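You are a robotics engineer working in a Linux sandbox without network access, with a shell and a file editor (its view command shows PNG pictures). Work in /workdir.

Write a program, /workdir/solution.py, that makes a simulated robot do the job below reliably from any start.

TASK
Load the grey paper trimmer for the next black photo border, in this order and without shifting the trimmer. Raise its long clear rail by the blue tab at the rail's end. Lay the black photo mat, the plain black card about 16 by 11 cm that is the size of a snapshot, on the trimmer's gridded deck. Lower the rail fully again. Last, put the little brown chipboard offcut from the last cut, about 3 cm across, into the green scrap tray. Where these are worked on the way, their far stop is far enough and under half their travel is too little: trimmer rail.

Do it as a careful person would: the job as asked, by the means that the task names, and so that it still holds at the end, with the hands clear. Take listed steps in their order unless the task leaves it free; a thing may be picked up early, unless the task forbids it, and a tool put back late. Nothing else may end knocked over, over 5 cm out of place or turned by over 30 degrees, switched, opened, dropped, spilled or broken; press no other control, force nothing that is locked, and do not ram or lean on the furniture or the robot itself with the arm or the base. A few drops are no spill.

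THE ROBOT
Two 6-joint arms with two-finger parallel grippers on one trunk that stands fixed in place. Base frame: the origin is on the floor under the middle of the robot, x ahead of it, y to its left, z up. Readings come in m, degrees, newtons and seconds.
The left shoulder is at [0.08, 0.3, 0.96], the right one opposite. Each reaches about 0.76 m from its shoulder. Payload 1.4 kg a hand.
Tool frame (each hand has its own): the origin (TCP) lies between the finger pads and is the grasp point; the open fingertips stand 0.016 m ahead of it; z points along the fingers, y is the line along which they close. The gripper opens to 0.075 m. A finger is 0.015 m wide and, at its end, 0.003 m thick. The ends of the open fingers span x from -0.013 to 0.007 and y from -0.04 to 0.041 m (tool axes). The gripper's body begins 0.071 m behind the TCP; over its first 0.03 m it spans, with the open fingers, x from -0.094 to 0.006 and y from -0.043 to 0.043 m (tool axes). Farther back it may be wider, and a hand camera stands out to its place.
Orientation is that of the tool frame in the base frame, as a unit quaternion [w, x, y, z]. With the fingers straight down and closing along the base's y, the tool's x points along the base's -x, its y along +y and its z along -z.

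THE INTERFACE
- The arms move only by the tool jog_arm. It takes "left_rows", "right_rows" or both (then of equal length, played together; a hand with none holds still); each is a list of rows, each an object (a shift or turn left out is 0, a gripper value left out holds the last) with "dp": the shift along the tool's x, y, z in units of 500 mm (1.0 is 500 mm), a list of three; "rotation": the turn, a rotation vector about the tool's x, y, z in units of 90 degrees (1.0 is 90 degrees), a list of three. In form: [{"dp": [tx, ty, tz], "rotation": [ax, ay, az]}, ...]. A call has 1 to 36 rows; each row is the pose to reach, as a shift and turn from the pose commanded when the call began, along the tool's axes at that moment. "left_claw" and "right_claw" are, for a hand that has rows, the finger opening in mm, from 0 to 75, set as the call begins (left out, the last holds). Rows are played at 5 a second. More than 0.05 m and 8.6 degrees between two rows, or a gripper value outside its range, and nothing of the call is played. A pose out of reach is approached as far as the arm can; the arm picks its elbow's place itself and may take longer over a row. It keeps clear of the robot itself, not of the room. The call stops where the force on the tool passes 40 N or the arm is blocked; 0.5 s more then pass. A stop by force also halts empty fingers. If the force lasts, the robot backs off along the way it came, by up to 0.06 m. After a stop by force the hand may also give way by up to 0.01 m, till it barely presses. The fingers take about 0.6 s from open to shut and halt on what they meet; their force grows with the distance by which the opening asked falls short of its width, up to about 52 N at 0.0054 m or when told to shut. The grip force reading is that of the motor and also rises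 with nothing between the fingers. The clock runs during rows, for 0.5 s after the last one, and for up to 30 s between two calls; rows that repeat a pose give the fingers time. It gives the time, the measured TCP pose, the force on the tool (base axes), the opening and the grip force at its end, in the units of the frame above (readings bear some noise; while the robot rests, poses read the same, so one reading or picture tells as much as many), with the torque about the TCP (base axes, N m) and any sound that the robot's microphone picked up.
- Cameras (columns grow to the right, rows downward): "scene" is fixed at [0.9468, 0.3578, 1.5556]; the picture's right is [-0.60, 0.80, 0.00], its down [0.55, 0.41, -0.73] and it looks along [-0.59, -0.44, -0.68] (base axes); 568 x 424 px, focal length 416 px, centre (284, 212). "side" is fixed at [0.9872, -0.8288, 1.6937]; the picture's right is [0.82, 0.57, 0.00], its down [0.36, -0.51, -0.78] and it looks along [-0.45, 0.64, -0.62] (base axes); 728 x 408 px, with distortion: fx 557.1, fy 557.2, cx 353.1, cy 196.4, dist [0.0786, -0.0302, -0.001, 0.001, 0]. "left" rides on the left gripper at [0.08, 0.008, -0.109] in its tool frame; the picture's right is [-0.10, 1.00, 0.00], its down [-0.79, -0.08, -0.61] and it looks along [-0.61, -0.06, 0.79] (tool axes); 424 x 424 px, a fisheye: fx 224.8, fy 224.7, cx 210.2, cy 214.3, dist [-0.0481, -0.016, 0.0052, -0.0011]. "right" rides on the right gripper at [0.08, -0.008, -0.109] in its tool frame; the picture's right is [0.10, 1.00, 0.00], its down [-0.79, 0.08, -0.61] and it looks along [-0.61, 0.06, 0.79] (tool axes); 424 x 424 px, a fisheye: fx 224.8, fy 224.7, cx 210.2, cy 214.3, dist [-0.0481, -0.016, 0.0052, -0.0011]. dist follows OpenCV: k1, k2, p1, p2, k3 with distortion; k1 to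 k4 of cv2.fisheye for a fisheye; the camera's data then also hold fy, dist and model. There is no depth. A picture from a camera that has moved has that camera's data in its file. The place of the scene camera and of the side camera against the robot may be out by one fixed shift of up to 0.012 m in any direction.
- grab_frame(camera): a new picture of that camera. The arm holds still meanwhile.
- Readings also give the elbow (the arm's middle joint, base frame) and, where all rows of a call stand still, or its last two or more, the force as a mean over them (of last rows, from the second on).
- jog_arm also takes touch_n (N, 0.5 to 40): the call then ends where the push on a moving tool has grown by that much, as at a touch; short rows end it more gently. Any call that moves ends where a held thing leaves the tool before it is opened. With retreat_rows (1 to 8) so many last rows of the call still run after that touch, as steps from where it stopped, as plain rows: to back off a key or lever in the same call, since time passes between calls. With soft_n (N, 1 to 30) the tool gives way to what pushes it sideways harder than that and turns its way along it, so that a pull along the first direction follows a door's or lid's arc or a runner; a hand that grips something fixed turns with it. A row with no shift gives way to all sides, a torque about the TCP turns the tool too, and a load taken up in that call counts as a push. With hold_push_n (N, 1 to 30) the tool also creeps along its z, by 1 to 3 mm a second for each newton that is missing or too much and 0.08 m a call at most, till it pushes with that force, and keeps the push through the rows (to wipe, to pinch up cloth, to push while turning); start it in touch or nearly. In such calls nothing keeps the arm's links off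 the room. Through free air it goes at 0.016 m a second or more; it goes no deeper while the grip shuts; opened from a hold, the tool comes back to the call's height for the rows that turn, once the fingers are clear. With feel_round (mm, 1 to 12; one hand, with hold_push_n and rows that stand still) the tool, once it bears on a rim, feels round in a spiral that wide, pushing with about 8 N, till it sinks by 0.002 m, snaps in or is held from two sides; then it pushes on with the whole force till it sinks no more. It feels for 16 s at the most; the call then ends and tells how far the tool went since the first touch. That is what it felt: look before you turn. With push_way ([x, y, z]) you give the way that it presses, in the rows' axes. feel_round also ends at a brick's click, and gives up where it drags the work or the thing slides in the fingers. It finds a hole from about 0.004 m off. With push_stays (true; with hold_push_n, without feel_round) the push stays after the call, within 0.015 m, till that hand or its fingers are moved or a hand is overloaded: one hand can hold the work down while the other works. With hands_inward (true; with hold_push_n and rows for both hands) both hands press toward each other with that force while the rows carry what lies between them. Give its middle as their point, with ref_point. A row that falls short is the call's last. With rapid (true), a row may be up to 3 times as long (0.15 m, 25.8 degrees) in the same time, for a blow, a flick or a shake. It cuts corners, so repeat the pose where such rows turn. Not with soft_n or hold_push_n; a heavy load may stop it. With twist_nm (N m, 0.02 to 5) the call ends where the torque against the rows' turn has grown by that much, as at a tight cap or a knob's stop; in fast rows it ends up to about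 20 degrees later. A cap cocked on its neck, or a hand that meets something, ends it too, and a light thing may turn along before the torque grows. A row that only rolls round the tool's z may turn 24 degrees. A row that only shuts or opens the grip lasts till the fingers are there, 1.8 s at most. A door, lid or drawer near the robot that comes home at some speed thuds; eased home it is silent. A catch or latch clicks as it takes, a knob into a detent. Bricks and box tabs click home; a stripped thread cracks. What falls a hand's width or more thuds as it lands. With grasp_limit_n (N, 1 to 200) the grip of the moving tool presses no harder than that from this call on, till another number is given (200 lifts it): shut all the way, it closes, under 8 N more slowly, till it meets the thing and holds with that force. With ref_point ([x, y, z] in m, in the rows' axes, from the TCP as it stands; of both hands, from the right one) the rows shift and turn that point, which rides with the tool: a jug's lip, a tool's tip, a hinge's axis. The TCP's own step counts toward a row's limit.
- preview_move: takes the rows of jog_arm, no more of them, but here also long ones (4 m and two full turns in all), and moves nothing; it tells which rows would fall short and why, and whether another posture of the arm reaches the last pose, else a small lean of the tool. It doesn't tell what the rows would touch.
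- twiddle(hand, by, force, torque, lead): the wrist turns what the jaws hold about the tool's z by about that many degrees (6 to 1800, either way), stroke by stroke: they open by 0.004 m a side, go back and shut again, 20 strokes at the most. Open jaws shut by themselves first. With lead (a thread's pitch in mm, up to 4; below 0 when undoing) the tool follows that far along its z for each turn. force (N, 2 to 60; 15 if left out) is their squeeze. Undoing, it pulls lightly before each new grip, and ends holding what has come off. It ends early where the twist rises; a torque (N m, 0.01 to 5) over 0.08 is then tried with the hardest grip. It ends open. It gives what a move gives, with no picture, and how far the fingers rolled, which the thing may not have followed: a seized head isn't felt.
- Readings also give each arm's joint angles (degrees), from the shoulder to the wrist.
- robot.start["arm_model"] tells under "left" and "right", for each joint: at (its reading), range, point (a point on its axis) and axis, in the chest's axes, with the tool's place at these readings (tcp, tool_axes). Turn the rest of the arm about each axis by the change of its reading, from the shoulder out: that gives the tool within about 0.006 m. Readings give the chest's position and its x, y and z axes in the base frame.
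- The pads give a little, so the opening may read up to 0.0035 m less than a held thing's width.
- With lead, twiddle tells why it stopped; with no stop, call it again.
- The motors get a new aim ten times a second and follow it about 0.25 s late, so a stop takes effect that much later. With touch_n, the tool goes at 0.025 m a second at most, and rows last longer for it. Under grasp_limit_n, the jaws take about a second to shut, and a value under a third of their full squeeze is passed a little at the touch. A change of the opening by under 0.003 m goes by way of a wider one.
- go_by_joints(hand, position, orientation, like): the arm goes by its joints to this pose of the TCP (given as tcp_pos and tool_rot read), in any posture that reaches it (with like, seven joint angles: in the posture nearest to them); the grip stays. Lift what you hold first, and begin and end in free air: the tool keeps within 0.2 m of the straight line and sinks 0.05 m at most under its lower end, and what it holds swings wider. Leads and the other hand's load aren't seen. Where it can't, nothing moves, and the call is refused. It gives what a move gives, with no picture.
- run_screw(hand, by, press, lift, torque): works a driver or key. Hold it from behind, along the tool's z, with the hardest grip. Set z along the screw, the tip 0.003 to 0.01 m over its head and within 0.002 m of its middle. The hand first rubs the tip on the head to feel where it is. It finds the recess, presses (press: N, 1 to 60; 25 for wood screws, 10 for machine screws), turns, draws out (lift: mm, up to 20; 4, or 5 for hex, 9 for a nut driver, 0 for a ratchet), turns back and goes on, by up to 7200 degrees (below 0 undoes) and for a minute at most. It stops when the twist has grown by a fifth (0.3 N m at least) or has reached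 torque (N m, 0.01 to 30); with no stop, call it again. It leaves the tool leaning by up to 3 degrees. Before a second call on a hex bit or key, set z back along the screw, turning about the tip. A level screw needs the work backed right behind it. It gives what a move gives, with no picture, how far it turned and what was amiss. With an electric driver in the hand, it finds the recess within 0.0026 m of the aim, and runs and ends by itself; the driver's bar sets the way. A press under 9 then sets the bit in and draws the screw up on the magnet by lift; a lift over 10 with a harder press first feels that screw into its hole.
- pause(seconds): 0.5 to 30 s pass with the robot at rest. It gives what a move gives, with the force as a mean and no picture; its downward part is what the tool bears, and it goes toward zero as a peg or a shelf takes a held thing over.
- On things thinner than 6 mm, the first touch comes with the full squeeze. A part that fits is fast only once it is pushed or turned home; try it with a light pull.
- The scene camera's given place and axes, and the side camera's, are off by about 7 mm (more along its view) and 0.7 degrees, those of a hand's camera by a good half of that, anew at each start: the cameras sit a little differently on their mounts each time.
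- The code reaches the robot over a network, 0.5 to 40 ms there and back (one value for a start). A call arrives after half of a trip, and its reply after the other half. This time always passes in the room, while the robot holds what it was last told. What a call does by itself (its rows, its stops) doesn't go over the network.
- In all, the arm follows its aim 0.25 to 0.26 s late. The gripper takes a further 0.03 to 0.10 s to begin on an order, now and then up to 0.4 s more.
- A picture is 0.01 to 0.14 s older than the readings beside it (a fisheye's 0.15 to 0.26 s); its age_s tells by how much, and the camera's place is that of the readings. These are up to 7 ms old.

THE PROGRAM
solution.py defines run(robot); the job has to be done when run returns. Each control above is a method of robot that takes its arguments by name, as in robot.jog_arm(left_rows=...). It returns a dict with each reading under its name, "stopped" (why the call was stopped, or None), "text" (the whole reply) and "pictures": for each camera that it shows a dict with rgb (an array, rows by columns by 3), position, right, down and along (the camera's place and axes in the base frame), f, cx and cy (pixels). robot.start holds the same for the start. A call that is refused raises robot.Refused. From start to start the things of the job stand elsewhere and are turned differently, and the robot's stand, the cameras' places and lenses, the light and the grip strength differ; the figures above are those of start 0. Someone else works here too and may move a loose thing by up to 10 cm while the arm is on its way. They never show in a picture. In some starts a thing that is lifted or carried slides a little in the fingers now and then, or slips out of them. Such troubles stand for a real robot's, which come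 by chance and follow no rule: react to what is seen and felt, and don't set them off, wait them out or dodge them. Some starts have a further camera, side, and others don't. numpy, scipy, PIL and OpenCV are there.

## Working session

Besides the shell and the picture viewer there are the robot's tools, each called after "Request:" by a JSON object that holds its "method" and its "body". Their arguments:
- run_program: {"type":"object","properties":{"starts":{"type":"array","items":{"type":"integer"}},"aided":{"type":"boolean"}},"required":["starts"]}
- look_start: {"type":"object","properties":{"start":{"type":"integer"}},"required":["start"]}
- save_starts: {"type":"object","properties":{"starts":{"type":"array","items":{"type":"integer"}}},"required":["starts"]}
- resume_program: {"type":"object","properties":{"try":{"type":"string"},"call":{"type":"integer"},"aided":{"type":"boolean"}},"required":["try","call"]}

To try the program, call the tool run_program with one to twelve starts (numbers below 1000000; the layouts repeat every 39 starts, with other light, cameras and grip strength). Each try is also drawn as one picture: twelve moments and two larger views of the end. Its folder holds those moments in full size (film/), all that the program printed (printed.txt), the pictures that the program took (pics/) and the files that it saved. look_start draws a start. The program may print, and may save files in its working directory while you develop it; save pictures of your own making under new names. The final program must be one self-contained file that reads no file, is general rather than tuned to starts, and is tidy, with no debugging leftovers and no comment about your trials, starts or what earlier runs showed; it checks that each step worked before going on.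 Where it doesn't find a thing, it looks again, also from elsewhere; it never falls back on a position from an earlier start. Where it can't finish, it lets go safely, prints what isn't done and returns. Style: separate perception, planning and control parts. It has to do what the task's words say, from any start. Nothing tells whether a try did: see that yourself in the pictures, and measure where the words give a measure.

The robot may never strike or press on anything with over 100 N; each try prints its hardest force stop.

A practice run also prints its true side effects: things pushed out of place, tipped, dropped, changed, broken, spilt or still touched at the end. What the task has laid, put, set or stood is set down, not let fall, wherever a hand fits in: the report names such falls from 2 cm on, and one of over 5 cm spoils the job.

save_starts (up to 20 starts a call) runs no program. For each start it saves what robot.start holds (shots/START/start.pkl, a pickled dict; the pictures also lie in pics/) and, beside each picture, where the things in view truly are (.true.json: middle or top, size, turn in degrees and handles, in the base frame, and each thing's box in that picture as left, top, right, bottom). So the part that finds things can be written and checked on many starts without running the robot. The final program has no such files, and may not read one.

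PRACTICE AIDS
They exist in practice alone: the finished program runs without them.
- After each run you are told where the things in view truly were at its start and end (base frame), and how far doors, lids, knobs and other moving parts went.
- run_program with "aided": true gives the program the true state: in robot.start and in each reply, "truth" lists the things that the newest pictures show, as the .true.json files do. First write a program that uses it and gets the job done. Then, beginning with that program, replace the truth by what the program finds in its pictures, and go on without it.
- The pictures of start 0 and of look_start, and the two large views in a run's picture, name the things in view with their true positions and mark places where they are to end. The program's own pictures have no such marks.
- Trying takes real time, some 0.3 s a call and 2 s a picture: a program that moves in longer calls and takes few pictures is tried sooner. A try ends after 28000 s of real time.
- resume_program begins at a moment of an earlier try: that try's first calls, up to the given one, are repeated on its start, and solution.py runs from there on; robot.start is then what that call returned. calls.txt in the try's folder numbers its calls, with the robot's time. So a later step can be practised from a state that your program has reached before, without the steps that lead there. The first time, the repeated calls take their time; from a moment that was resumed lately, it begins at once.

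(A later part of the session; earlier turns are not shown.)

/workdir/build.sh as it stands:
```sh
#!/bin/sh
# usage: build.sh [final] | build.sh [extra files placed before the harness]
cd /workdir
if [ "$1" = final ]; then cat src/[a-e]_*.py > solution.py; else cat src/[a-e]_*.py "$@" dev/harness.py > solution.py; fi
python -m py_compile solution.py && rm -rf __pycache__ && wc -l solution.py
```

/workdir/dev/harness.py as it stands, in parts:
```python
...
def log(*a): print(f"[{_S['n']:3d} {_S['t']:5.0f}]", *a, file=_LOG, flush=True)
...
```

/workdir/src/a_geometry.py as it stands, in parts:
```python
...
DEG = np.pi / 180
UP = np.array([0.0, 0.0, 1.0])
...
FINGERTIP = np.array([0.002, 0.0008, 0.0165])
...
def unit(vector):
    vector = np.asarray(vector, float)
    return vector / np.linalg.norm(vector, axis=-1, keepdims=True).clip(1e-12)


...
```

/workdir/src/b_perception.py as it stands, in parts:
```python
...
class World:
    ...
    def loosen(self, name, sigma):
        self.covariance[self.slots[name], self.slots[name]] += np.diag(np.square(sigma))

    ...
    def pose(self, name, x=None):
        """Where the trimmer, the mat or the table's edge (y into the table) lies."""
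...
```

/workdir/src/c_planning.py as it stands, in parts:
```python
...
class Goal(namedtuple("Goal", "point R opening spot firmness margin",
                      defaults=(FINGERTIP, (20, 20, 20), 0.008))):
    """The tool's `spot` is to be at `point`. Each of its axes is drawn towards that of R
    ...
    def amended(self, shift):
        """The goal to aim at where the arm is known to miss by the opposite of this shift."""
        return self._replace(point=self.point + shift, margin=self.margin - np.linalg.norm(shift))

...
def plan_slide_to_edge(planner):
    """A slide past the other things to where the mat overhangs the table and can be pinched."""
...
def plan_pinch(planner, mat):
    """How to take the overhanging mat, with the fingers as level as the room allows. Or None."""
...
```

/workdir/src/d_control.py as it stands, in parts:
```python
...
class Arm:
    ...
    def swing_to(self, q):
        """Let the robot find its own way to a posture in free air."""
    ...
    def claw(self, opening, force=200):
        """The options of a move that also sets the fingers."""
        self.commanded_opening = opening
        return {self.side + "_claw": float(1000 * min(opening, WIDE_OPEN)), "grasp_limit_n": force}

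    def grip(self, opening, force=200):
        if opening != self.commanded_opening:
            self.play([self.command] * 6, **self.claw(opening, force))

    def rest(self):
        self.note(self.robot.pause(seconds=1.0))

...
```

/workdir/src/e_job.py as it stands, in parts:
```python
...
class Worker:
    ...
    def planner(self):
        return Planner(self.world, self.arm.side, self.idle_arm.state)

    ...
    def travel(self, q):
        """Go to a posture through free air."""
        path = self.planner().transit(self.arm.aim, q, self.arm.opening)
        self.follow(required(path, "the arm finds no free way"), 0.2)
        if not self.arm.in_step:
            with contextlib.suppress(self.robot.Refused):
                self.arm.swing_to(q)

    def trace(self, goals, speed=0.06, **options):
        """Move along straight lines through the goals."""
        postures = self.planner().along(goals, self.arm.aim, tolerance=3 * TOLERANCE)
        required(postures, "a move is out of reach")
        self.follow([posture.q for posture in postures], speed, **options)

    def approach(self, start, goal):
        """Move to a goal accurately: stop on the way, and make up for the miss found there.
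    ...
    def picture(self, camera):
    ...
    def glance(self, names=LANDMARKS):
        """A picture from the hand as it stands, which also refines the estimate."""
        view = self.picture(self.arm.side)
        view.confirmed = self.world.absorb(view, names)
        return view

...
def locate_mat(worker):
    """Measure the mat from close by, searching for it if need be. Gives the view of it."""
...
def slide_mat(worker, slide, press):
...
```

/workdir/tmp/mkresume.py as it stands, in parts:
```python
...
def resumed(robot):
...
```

View /workdir/tmp/a.png

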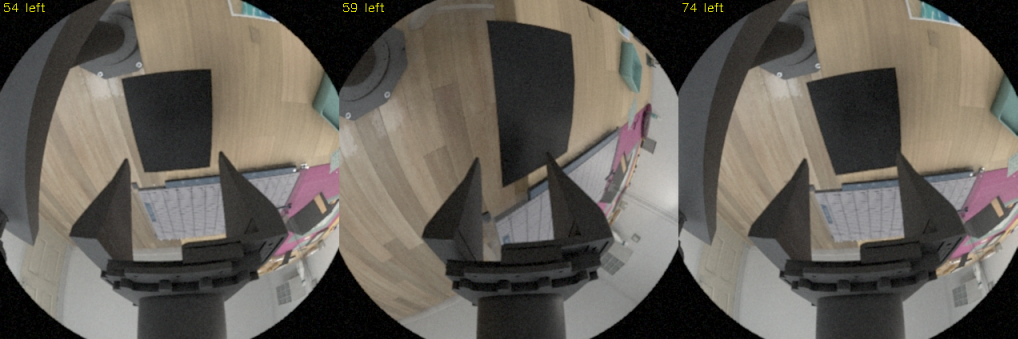

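```bash
cd /workdir/tmp && cat > b1.py <<'EOF'
LAG=[12,4]
def wedge_goals(R, pivot, width, bite):
    flip, incline = np.sign(R[2, 1]), np.arccos(abs(R[2, 1]))
    inward, goals = unit(flip * R[:, 1] * [1, 1, 0]), []
    widest = bite * np.sin(incline)
    for gap in np.linspace(widest, 0, int(widest / (LAG[1]/1000)) + 1):
        slope = incline - np.arcsin(gap / bite)
        tilt = max(slope - LAG[0] * DEG, slope / 6) + DEG
        goals.append(Goal(pivot + (width - bite) * (np.sin(tilt) * UP - np.cos(tilt) * inward), R,
                          gap + 0.001, FINGERTIP + [0, flip * gap / 2, 0], (30, 30, 30), 0.01))
    return goals[:-1] + [goals[-1]._replace(opening=0)]
def run(robot):
    w=resumed(robot); w.arm.swing_to(w.arm.q); worker=w
    for dy in (0,-3,-5):
      for lag in ((22,4),(30,7),(22,7),(12,4)):
        LAG[:]=lag
        for _ in range(3):
            pinch=plan_pinch(w.planner(), w.world.pose("mat"))
            if pinch and pinch.stages[0].opening>0.022: break
            slide_mat(w, plan_slide_to_edge(w.planner()), 2.5); locate_mat(w)
        arm, (above, before, around) = worker.arm, pinch.way_in
        arm.grip(around.opening); worker.travel(pinch.q); worker.trace([above, before], 0.05); worker.glance()
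        err=dy*0.001*w.world.pose("edge").R[:,1]
        amendment = worker.approach(before, around.amended(err)).point - around.point
        arm.grip(pinch.stages[0].opening, 30); S=[(round(arm.opening*1e3,1),arm.squeeze)]
        for stage in pinch.stages[1:]:
            with contextlib.suppress(Setback):
                worker.trace([stage.amended(amendment)], **arm.claw(stage.opening, 30))
            S.append((round(arm.opening*1e3,1),arm.squeeze))
        arm.rest(); w.picture("left")
        log("RESULT",lag,dy,arm.holding,S,_S['truth'].get('black photo mat'))
        for stage in pinch.stages[-2::-1]:
            with contextlib.suppress(Setback):
                worker.trace([stage.amended(amendment)], **arm.claw(stage.opening, 30))
        arm.grip(around.opening); worker.trace([around,before,above],0.05); w.world.loosen("mat",[0.005,0.005,0.05]); locate_mat(w)
EOF
python mkresume.py 041_start5058 54 b1.py
```

```text
1957 solution.py
```

Request:
{"method": "resume_program", "body": {"try": "041_start5058", "call": 54, "aided": true}}

```text
start 5058: the program ran to its end; ended at 1082 s after 353 calls; force stops 0; side effects: none; picture: runs/044_start5058/film.png
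truly, at the start (base frame, m): trimmer rail middle [0.56, -0.108, 0.774], turned to -0.0 degrees (shut 0.0, open 100.0); black photo mat middle [0.382, 0.127, 0.762], its own corners [[0.287, 0.148, 0.76], [0.396, 0.031, 0.76], [0.477, 0.106, 0.76], [0.368, 0.223, 0.76]], 100% lying open; trimmer deck top [0.528, -0.061, 0.771], turned -45.0 degrees; chipboard offcut middle [0.31, 0.204, 0.761], turned -45.0 degrees; green scrap tray middle [0.504, 0.279, 0.775], turned -157.0 degrees; hills snapshot middle [0.392, 0.392, 0.762], its own corners [[0.304, 0.415, 0.76], [0.405, 0.302, 0.76], [0.481, 0.37, 0.76], [0.38, 0.483, 0.76]], 100% lying open; beach snapshot middle [0.247, 0.29, 0.762], its own corners [[0.157, 0.301, 0.76], [0.271, 0.202, 0.76], [0.338, 0.279, 0.76], [0.224, 0.378, 0.761]], 100% lying open; rubber brayer middle [0.353, 0.531, 0.772], turned -42.0 degrees; journal card middle [0.477, 0.527, 0.761], its own corners [[0.415, 0.515, 0.76], [0.471, 0.464, 0.76], [0.54, 0.539, 0.76], [0.483, 0.59, 0.76]], 100% lying open; narrow black mat middle [0.562, 0.513, 0.761], its own corners [[0.48, 0.446, 0.76], [0.501, 0.426, 0.76], [0.644, 0.579, 0.76], [0.623, 0.599, 0.76]], 100% lying open; paper trimmer middle [0.528, -0.055, 0.77], turned -45.0 degrees; swing-out ruler middle [0.461, 0.027, 0.768], turned to 0.0 degrees (shut 0.0, open 90.0); rubber roller middle [0.403, 0.587, 0.776], turned to -0.1 degrees (shut 0.0, open 360.0); fern card middle [0.685, 0.26, 0.763], its own corners [[0.635, 0.221, 0.76], [0.708, 0.201, 0.763], [0.735, 0.3, 0.762], [0.662, 0.319, 0.76]], 100% lying open; width stop middle [0.654, 0.046, 0.779], slid to 0.0 (shut 0.0, open 0.09); black feather die-cut middle [0.758, 0.263, 0.763], turned -25.0 degrees
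truly, at the end (base frame, m): trimmer rail middle [0.71, 0.042, 0.97], turned to 99.1 degrees (shut 0.0, open 100.0); black photo mat middle [0.331, 0.035, 0.762], its own corners [[0.236, 0.053, 0.76], [0.348, -0.061, 0.761], [0.427, 0.017, 0.76], [0.315, 0.13, 0.76]], 100% lying open; trimmer deck top [0.528, -0.061, 0.771], turned -45.0 degrees; chipboard offcut middle [0.31, 0.204, 0.761], turned -45.0 degrees; green scrap tray middle [0.504, 0.279, 0.775], turned -157.0 degrees; swing-out ruler middle [0.461, 0.027, 0.768], turned to 0.0 degrees (shut 0.0, open 90.0); beach snapshot middle [0.247, 0.29, 0.762], its own corners [[0.157, 0.301, 0.76], [0.271, 0.202, 0.76], [0.338, 0.279, 0.76], [0.224, 0.378, 0.761]], 100% lying open; paper trimmer middle [0.528, -0.056, 0.77], turned -45.0 degrees; width stop middle [0.654, 0.046, 0.779], slid to 0.0 (shut 0.0, open 0.09); hills snapshot middle [0.392, 0.392, 0.762], its own corners [[0.304, 0.415, 0.76], [0.405, 0.302, 0.76], [0.481, 0.37, 0.76], [0.38, 0.483, 0.76]], 100% lying open
truly, parts that move: trimmer rail turns from 0 (shut) to 100 (open) degrees: -0 at the start, -0 to 99.1 on the way, 99.1 at the end; swing-out ruler turns from 0 (shut) to 90 (open) degrees: 0 at the start, 0 to 0 on the way, 0 at the end; rubber roller turns from 0 (shut) to 360 (open) degrees: -0.1 at the start, -0.1 to -0.1 on the way, -0.1 at the end; width stop slides from 0 (shut) to 90 (open) mm: 0 at the start, 0 to 0 on the way, 0 at the end
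```

```bash
cd /workdir/tmp && grep RESULT ../runs/044_start5058/log.txt | sed -e 's/  */ /g' -e "s/'//g" | cut -c1-220; cd .. && ./build.sh
```

```text
[ 15 190] RESULT (22, 4) 0 False [(25.1, 0.4), (19.6, 0.0), (15.6, 0.0), (10.7, 0.1), (5.1, 0.0), (0.0, 19.0)] {centre: [0.329, 0.044, 0.762], top_z: 0.764, yaw: -44, cz: [0, 0, 0, 0]}
[ 48 288] RESULT (30, 7) 0 True [(25.1, 1.0), (15.6, 0.4), (9.4, 0.6), (1.6, 32.0)] {centre: [0.324, 0.037, 0.778], top_z: 0.809, yaw: -46, cz: [43, 48, 0, 0]}
[ 79 383] RESULT (22, 7) 0 False [(25.0, 0.0), (17.2, 0.0), (8.1, 0.1), (0.3, 0.1)] {centre: [0.334, 0.045, 0.762], top_z: 0.764, yaw: -42, cz: [0, 1, 0, 0]}
[112 466] RESULT (12, 4) 0 True [(25.0, 1.0), (20.2, 0.1), (15.1, 0.6), (10.1, 0.1), (4.8, 0.7), (1.7, 32.2)] {centre: [0.329, 0.036, 0.795], top_z: 0.834, yaw: -44, cz: [72, 72, 0, 0]}
[147 557] RESULT (22, 4) -3 True [(24.6, 0.3), (19.6, 0.1), (14.7, 0.3), (9.5, 0.1), (5.5, 0.1), (1.6, 31.9)] {centre: [0.327, 0.036, 0.786], top_z: 0.82, yaw: -45, cz: [57, 59, 0, 0]}
[180 640] RESULT (30, 7) -3 True [(24.1, 0.9), (15.9, 0.1), (3.5, 2.3), (1.6, 31.7)] {centre: [0.33, 0.033, 0.778], top_z: 0.808, yaw: -46, cz: [43, 47, 0, 0]}
[211 730] RESULT (22, 7) -3 True [(25.1, 0.9), (17.0, 0.8), (8.3, 0.7), (1.6, 32.1)] {centre: [0.323, 0.029, 0.788], top_z: 0.826, yaw: -47, cz: [59, 65, 0, 0]}
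[233 785] RESULT (12, 4) -3 True [(27.6, 1.5), (19.9, 0.7), (15.0, 0.1), (9.9, 0.3), (4.9, 0.8), (1.6, 31.4)] {centre: [0.327, 0.033, 0.797], top_z: 0.838, yaw: -47, cz: [72, 78, 0, 0]}
[257 838] RESULT (22, 4) -5 True [(25.1, 0.8), (19.5, 0.1), (15.5, 0.0), (10.5, 0.4), (5.1, 0.8), (1.6, 33.1)] {centre: [0.333, 0.035, 0.781], top_z: 0.81, yaw: -46, cz: [45, 50, 0, 0]}
[290 924] RESULT (30, 7) -5 True [(23.7, 0.2), (16.0, 0.1), (8.3, 0.2), (1.6, 32.2)] {centre: [0.323, 0.03, 0.778], top_z: 0.809, yaw: -47, cz: [42, 49, 0, 0]}
[310 971] RESULT (22, 7) -5 True [(25.1, 0.3), (16.3, 0.2), (8.1, 0.4), (1.6, 32.5)] {centre: [0.332, 0.034, 0.786], top_z: 0.82, yaw: -47, cz: [55, 58, 0, 0]}
[343 1065] RESULT (12, 4) -5 False [(25.0, 1.2), (19.5, 0.1), (15.5, 0.0), (10.5, 0.0), (5.5, 0.0), (0.0, 15.2)] {centre: [0.332, 0.035, 0.762], top_z: 0.764, yaw: -45, cz: [0, 1, 0, 0]}
1911 solution.py
```

```bash
cd /workdir/tmp && python - <<'EOF'
s=open('b1.py').read()
s=s.replace("for dy in (0,-3,-5):","for dy in (0,2,-2,-4,0):").replace("((22,4),(30,7),(22,7),(12,4))","((30,7,0),(30,7,1),(34,11,0))")
s=s.replace("arm.grip(pinch.stages[0].opening, 30); S=","arm.grip(pinch.stages[0].opening+0.008*lag[2], 30); S=")
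open('b1.py','w').write(s)
EOF
python mkresume.py 041_start7061 54 b1.py
```

```text
1957 solution.py
```

Request:
{"method": "resume_program", "body": {"try": "041_start7061", "call": 54, "aided": true}}

```text
start 7061: the program ran to its end; ended at 1428 s after 421 calls; force stops 0; side effects: none; picture: runs/045_start7061/film.png
truly, at the start (base frame, m): trimmer rail middle [0.56, -0.108, 0.774], turned to -0.0 degrees (shut 0.0, open 100.0); black photo mat middle [0.382, 0.127, 0.762], its own corners [[0.287, 0.148, 0.76], [0.396, 0.031, 0.76], [0.477, 0.106, 0.76], [0.368, 0.223, 0.76]], 100% lying open; trimmer deck top [0.528, -0.061, 0.771], turned -45.0 degrees; chipboard offcut middle [0.464, 0.249, 0.761], turned 11.0 degrees; green scrap tray middle [0.552, 0.361, 0.775], turned -128.0 degrees; hills snapshot middle [0.392, 0.392, 0.762], its own corners [[0.304, 0.415, 0.76], [0.405, 0.302, 0.76], [0.481, 0.37, 0.76], [0.38, 0.483, 0.76]], 100% lying open; beach snapshot middle [0.247, 0.29, 0.762], its own corners [[0.157, 0.301, 0.76], [0.271, 0.202, 0.76], [0.338, 0.279, 0.76], [0.224, 0.378, 0.761]], 100% lying open; rubber brayer middle [0.353, 0.531, 0.772], turned -42.0 degrees; journal card middle [0.477, 0.527, 0.761], its own corners [[0.415, 0.515, 0.76], [0.471, 0.464, 0.76], [0.54, 0.539, 0.76], [0.483, 0.59, 0.76]], 100% lying open; narrow black mat middle [0.562, 0.513, 0.761], its own corners [[0.48, 0.446, 0.76], [0.501, 0.426, 0.76], [0.644, 0.579, 0.76], [0.623, 0.599, 0.76]], 100% lying open; paper trimmer middle [0.528, -0.055, 0.77], turned -45.0 degrees; swing-out ruler middle [0.461, 0.027, 0.768], turned to 0.0 degrees (shut 0.0, open 90.0); rubber roller middle [0.403, 0.587, 0.776], turned to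 -0.1 degrees (shut 0.0, open 360.0); fern card middle [0.685, 0.26, 0.763], its own corners [[0.635, 0.221, 0.76], [0.708, 0.201, 0.763], [0.735, 0.3, 0.762], [0.662, 0.319, 0.76]], 100% lying open; width stop middle [0.654, 0.046, 0.779], slid to 0.0 (shut 0.0, open 0.09); black feather die-cut middle [0.758, 0.263, 0.763], turned -25.0 degrees
truly, at the end (base frame, m): trimmer rail middle [0.709, 0.042, 0.97], turned to 99.0 degrees (shut 0.0, open 100.0); black photo mat middle [0.339, 0.043, 0.762], its own corners [[0.244, 0.06, 0.761], [0.357, -0.052, 0.766], [0.435, 0.025, 0.761], [0.322, 0.138, 0.76]], 100% lying open; trimmer deck top [0.528, -0.062, 0.771], turned -45.0 degrees; chipboard offcut middle [0.464, 0.249, 0.761], turned 11.0 degrees; green scrap tray middle [0.552, 0.361, 0.775], turned -128.0 degrees; swing-out ruler middle [0.461, 0.026, 0.768], turned to 0.0 degrees (shut 0.0, open 90.0); beach snapshot middle [0.247, 0.29, 0.762], its own corners [[0.157, 0.301, 0.76], [0.271, 0.202, 0.76], [0.338, 0.279, 0.76], [0.224, 0.378, 0.761]], 100% lying open; paper trimmer middle [0.528, -0.056, 0.77], turned -45.0 degrees; width stop middle [0.654, 0.046, 0.779], slid to 0.0 (shut 0.0, open 0.09); hills snapshot middle [0.392, 0.392, 0.762], its own corners [[0.304, 0.415, 0.76], [0.405, 0.302, 0.76], [0.481, 0.37, 0.76], [0.38, 0.483, 0.76]], 100% lying open
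truly, parts that move: trimmer rail turns from 0 (shut) to 100 (open) degrees: -0 at the start, -0 to 99 on the way, 99 at the end; swing-out ruler turns from 0 (shut) to 90 (open) degrees: 0 at the start, 0 to 0 on the way, 0 at the end; rubber roller turns from 0 (shut) to 360 (open) degrees: -0.1 at the start, -0.1 to -0.1 on the way, -0.1 at the end; width stop slides from 0 (shut) to 90 (open) mm: 0 at the start, 0 to 0 on the way, 0 at the end
```

```bash
cd /workdir/tmp && grep RESULT ../runs/045_start7061/log.txt | sed -e 's/  */ /g' -e "s/'//g" -e 's/.*RESULT//' -e 's/top_z[^,]*,//' | cut -c1-220; cd .. && ./build.sh
```

```text
 (30, 7, 0) 0 True [(24.4, 0.7), (15.9, 0.3), (8.9, 0.0), (1.5, 33.0)] {centre: [0.325, 0.039, 0.776],  yaw: -44, cz: [43, 41, 0, 1]}
 (30, 7, 1) 0 True [(32.9, 0.2), (15.5, 0.2), (8.5, 0.3), (1.5, 32.3)] {centre: [0.328, 0.031, 0.777],  yaw: -44, cz: [46, 41, 0, 0]}
 (34, 11, 0) 0 True [(25.2, 1.0), (11.8, 0.7), (1.5, 33.0)] {centre: [0.324, 0.025, 0.779],  yaw: -43, cz: [51, 47, 0, 0]}
 (30, 7, 0) 2 True [(25.2, 0.0), (16.6, 0.7), (8.1, 0.7), (1.5, 33.0)] {centre: [0.331, 0.033, 0.777],  yaw: -45, cz: [43, 42, 0, 0]}
 (30, 7, 1) 2 True [(32.9, 0.1), (15.2, 0.4), (8.9, 0.0), (1.5, 33.0)] {centre: [0.327, 0.03, 0.779],  yaw: -45, cz: [45, 48, 0, 0]}
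 (34, 11, 0) 2 True [(22.2, 0.6), (1.5, 32.6)] {centre: [0.328, 0.029, 0.779],  yaw: -46, cz: [47, 51, 0, 0]}
 (30, 7, 0) -2 True [(24.8, 1.1), (16.3, 0.5), (8.1, 0.2), (1.5, 32.4)] {centre: [0.329, 0.03, 0.777],  yaw: -46, cz: [43, 45, 0, 0]}
 (30, 7, 1) -2 True [(32.9, 0.0), (16.6, 0.3), (7.8, 1.0), (1.5, 32.5)] {centre: [0.325, 0.03, 0.779],  yaw: -46, cz: [43, 48, 0, 0]}
 (34, 11, 0) -2 True [(24.4, 0.7), (13.3, 0.0), (1.5, 33.3)] {centre: [0.333, 0.037, 0.77],  yaw: -47, cz: [29, 28, 0, 0]}
 (30, 7, 0) -4 True [(25.2, 0.4), (16.3, 0.1), (9.6, 0.0), (1.5, 33.1)] {centre: [0.337, 0.039, 0.771],  yaw: -48, cz: [27, 31, 0, 0]}
 (30, 7, 1) -4 False [(32.6, 0.1), (16.6, 0.1), (8.1, 0.1), (0.0, 41.6)] {centre: [0.333, 0.042, 0.762],  yaw: -46, cz: [1, 6, 1, 0]}
 (34, 11, 0) -4 True [(25.2, 0.5), (12.9, 0.1), (1.5, 32.7)] {centre: [0.331, 0.037, 0.771],  yaw: -47, cz: [27, 31, 0, 0]}
 (30, 7, 0) 0 True [(24.4, 0.8), (17.0, 0.1), (8.1, 0.5), (1.5, 33.2)] {centre: [0.327, 0.034, 0.776],  yaw: -47, cz: [40, 44, 0, 0]}
 (30, 7, 1) 0 True [(32.6, 0.7), (14.4, 0.1), (8.9, 0.3), (1.5, 32.1)] {centre: [0.324, 0.028, 0.78],  yaw: -46, cz: [45, 50, 0, 0]}
 (34, 11, 0) 0 True [(24.4, 1.6), (11.1, 0.1), (1.5, 32.9)] {centre: [0.328, 0.033, 0.774],  yaw: -46, cz: [38, 40, 0, 0]}
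1911 solution.py
```

```bash
cd /workdir; wc -l src/*.py; grep -n "LEAST_CLAW_STEP" src/*.py; grep -n "def wedge_goals" -A45 src/c_planning.py
```

```text
  201 src/a_geometry.py
  644 src/b_perception.py
  471 src/c_planning.py
  110 src/d_control.py
  409 src/e_job.py
 1835 total
src/a_geometry.py:32:WIDE_OPEN, LEAST_CLAW_STEP = 0.075, 0.004
src/c_planning.py:327:    for gap in np.linspace(widest, 0, int(widest / LEAST_CLAW_STEP) + 1):
321:def wedge_goals(R, pivot, width, bite):
322-    """The stages in which the fingers shut on the mat's overhang. It stays wedged between the
323-    lower finger and the upper one's tip, and tilts up about its far side to lie along them."""
324-    flip, incline = np.sign(R[2, 1]), np.arccos(abs(R[2, 1]))
325-    inward, goals = unit(flip * R[:, 1] * [1, 1, 0]), []
326-    widest = bite * np.sin(incline)
327-    for gap in np.linspace(widest, 0, int(widest / LEAST_CLAW_STEP) + 1):
328-        slope = incline - np.arcsin(gap / bite)
329-        tilt = max(slope - 12 * DEG, slope / 6) + DEG
330-        goals.append(Goal(pivot + (width - bite) * (np.sin(tilt) * UP - np.cos(tilt) * inward), R,
331-                          gap + 0.001, FINGERTIP + [0, flip * gap / 2, 0], (30, 30, 30), 0.01))
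332-    return goals[:-1] + [goals[-1]._replace(opening=0)]
333-
334-
335-Pinch = namedtuple("Pinch", "q way_in stages held")
336-
337-
338-def plan_pinch(planner, mat):
339-    """How to take the overhanging mat, with the fingers as level as the room allows. Or None."""
340-    def awkwardness(choice):
341-        incline, slant, offset, flip = choice
342-        may_slide_off = incline > 45 * DEG
343-        return incline + 0.5 * abs(slant) + 200 * offset ** 2 - 0.5 * flip + 1.5 * may_slide_off
344-
345-    choices = itertools.product(np.radians([12, 24, 34, 43, 52]), np.radians([0, 10, -20, 20]),
346-                                (0, 0.017, 0.033, 0.047, -0.033), (1, -1))
347-    pinches = (try_pinch(planner, mat, *choice) for choice in sorted(choices, key=awkwardness))
348-    return next(filter(None, pinches), None)
349-
350-
351-def try_pinch(planner, mat, incline, slant, offset, flip):
352-    """The pinch at `offset` along the table's edge from the mat's middle, if it can be done."""
353-    edge = planner.world.pose("edge")
354-    place = edge.local(mat.p)[0] + offset
355-    far = edge.local(mat(centred_rectangle(MAT_SIZE)))[:, 1].max()
356-    free = overhang(edge, mat, place)
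357-    bite = min(0.03, (free - 0.007) / np.cos(incline) ** 2, free + 0.003)
358-    if bite < 0.019 / np.sqrt(np.cos(incline)):
359-        return None
360-    flat = sideways(edge.yaw + np.pi / 2 + slant, 0, flip)
361-    R = turn(-incline * edge.R[:, 0]) @ flat
362-    stages = wedge_goals(R, edge([place, far, 0]), far + free, bite)
363-    around = stages[0]._replace(opening=stages[0].opening + 0.03)
364-    before = around.shifted(-(bite * np.cos(incline) + 0.012) * R[:, 2])
365-    above = before.shifted(HOVER)._replace(firmness=(8, 4, 4))
366-    postures = [planner.posture(before)]
```

```bash
cd /workdir; cat src/a_geometry.py
```

```text
"""Load the paper trimmer: raise its rail, lay the photo mat on the deck, lower the
rail, and put the chipboard offcut into the scrap tray.

The left arm does the work and the right one is parked out of its way.

Geometry    poses, the shapes of the robot and of the things, the arm's kinematics
Perception  finds the things, and fits them and the arm's own errors to the pictures
Planning    chooses postures and paths that are in reach and keep clear
Control     moves the soft arm accurately
Job         the steps of the task, each with its check
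"""
import contextlib
import copy
import itertools
from collections import namedtuple

import cv2
import numpy as np
from scipy.optimize import least_squares
from scipy.spatial.transform import Rotation

# ======================================================================================
# Geometry (metres and radians)
# ======================================================================================

DEG = np.pi / 180
UP = np.array([0.0, 0.0, 1.0])
SIDES = ("left", "right")

# The robot. FINGERTIP lies midway between the fingers' ends, in the tool frame.
FINGERTIP = np.array([0.002, 0.0008, 0.0165])
WIDE_OPEN, LEAST_CLAW_STEP = 0.075, 0.004
PARKED = np.radians([-50, -10, 85, 70, 90, 0])
BEAM_LOW, BEAM_HIGH = np.array([-0.08, -0.435, 0.79]), np.array([0.162, 0.435, 0.865])

# The trimmer's frame: origin on the middle of the deck, y along the rail to its hinge.
DECK_X, DECK_Y, DECK_HEIGHT = (-0.101, 0.101), (-0.1664, 0.1585), 0.0123
BASE_X, BASE_Y = (-0.116, 0.107), (-0.177, 0.186)
LABEL_X, LABEL_Y = (-0.0653, 0.0057), (-0.1625, -0.1522)
INCH_LINES_Y = -0.147 + 0.0254 * np.arange(12)
TAB_X, TAB_Y, TAB_Z = (0.0473, 0.0757), (-0.1946, -0.1712), (0.002, 0.0077)
RAIL_X = (0.025, 0.095)
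HINGE = np.array([0.0, 0.179, 0.0056])
RAIL_TRAVEL = 100 * DEG

# The loose things.
MAT_SIZE, MAT_BOW = np.array([0.16, 0.11]), 0.003
TRAY_SIZE, TRAY_HEIGHT, TRAY_FLOOR = np.array([0.13, 0.09]), 0.03, 0.004
OFFCUT_OUTLINE = np.array([[-13.0, -7.1], [9.7, -6.2], [13.0, 7.1], [-9.7, 6.2]]) / 1000
OFFCUT_GRIPS = ((92 * DEG, 0.0135), (-14 * DEG, 0.022))
OFFCUT_SIZE, OFFCUT_THICKNESS = np.array([0.023, 0.0135]), 0.0015


class Setback(Exception):
    """A move or a search did not succeed."""


def unit(vector):
    vector = np.asarray(vector, float)
    return vector / np.linalg.norm(vector, axis=-1, keepdims=True).clip(1e-12)


def cross(a, b):
    first, second = [1, 2, 0], [2, 0, 1]
    return a[..., first] * b[..., second] - a[..., second] * b[..., first]


def turn(rotation_vector):
    return cv2.Rodrigues(np.asarray(rotation_vector, float))[0]


def turn_vector(matrix):
    return Rotation.from_matrix(matrix).as_rotvec()


def heading(angle):
    return np.array([np.cos(angle), np.sin(angle), 0.0])


def tool_axes(pointing, closing):
    """The tool's orientation with z along `pointing` and y as near `closing` as can be."""
    z = unit(pointing)
    y = unit(closing - z * (closing @ z))
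    return np.column_stack([cross(y, z), y, z])


def rectangle(xs, ys, z=0.0):
    return np.array([[xs[0], ys[0], z], [xs[1], ys[0], z], [xs[1], ys[1], z], [xs[0], ys[1], z]])


def centred_rectangle(size, z=0.0):
    return rectangle(*spans(size), z)


def outside(points, xs, ys):
    """How far points lie outside a rectangle, seen from above; below zero inside it."""
    x, y = np.moveaxis(points, -1, 0)[:2]
    return np.max([xs[0] - x, x - xs[1], ys[0] - y, y - ys[1]], axis=0)


def spans(size):
    return np.outer(size, [-0.5, 0.5])


def wrapped(angle, period=2 * np.pi):
    return (angle + period / 2) % period - period / 2


class Pose:
    """A rigid frame. Called on points of that frame, it gives them in its parent frame."""

    def __init__(self, p, R=np.eye(3)):
        self.p, self.R = np.array(p, float), np.array(R, float)

    def __call__(self, points):
        return np.asarray(points, float) @ self.R.T + self.p

    def __matmul__(self, other):
        return Pose(self(other.p), self.R @ other.R)

    def local(self, points):
        return (np.asarray(points, float) - self.p) @ self.R

    def inverse(self):
        return Pose(-self.p @ self.R, self.R.T)

    def shifted(self, shift):
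        return Pose(self.p + shift, self.R)

    def nudged(self, twist):
        return Pose(self.p + twist[:3], turn(twist[3:]) @ self.R)

    def twist_to(self, other):
        return np.r_[other.p - self.p, turn_vector(other.R @ self.R.T)]

    @property
    def yaw(self):
        return np.arctan2(self.R[1, 0], self.R[0, 0])

    @staticmethod
    def flat(x, y, yaw, z=0.0):
        return Pose([x, y, z], turn(yaw * UP))


def read_pose(reading, side):
    w, x, y, z = reading[side + "_tool_rot"]
    return Pose(reading[side + "_tcp_pos"], Rotation.from_quat([x, y, z, w]).as_matrix())


def rail_pose(trimmer, angle):
    """The frame that rides with the rail; with the rail shut it is the trimmer's own."""
    swing = turn([-angle, 0, 0])
    return trimmer @ Pose(HINGE - swing @ HINGE, swing)


class Kinematics:
    """One arm as its readings have it."""

    MOVING = [0, 1, 3, 4, 5, 6]
    CARRIED_MASSES = np.triu(np.ones((6, 5)), -1) * [1.2, 0.9, 0.45, 0.4, 0.5]

    def __init__(self, start, side):
        model, chest = start["arm_model"][side], np.array(start["chest position"])
        self.home = np.radians(model["at"])[self.MOVING]
        self.low, self.high = np.radians(model["range"])[self.MOVING].T
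        self.points = np.array(model["point"])[self.MOVING] + chest
        self.axes = unit(np.array(model["axis"])[self.MOVING])
        self.tool = Pose(np.array(model["tcp"]) + chest, read_pose(start, side).R)

    def chain(self, q):
        """The tool's pose, a point on each joint's axis, and the Jacobian at the TCP."""
        link, points, axes = Pose(np.zeros(3)), np.empty((6, 3)), np.empty((6, 3))
        for i, (point, axis) in enumerate(zip(self.points, self.axes)):
            points[i], axes[i] = link(point), link.R @ axis
            R = turn(axis * (q[i] - self.home[i]))
            link = link @ Pose(point - R @ point, R)
        tool = link @ self.tool
        return tool, points, np.vstack([cross(axes, tool.p - points).T, axes.T])

    def weight_torques(self, tool, points, jacobian):
        centres = np.array([(points[1] + points[2]) / 2, (points[2] + points[3]) / 2,
                            points[4], points[5], tool([-0.043, 0, -0.1])])
        levers = self.CARRIED_MASSES @ centres - self.CARRIED_MASSES.sum(1)[:, None] * points
        return 9.8 * (levers[:, 0] * jacobian[4] - levers[:, 1] * jacobian[3])

    def forward(self, q):
        return self.chain(q)[0]

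    def inverse(self, pose, q, low, high):
        """Joints near q for the pose, and by how much they miss it."""
        weights = np.array([1, 1, 1, 0.2, 0.2, 0.2])
        for _ in range(40):
            tool, _, jacobian = self.chain(q)
            miss, J = weights * tool.twist_to(pose), weights[:, None] * jacobian
            if np.linalg.norm(miss) < 2e-5:
                break
            step = J.T @ np.linalg.solve(J @ J.T + 5e-5 * np.eye(6), miss)
            q = np.clip(q + step * min(1, 0.4 / np.abs(step).max()), low, high)
        return q, np.linalg.norm(miss)
```

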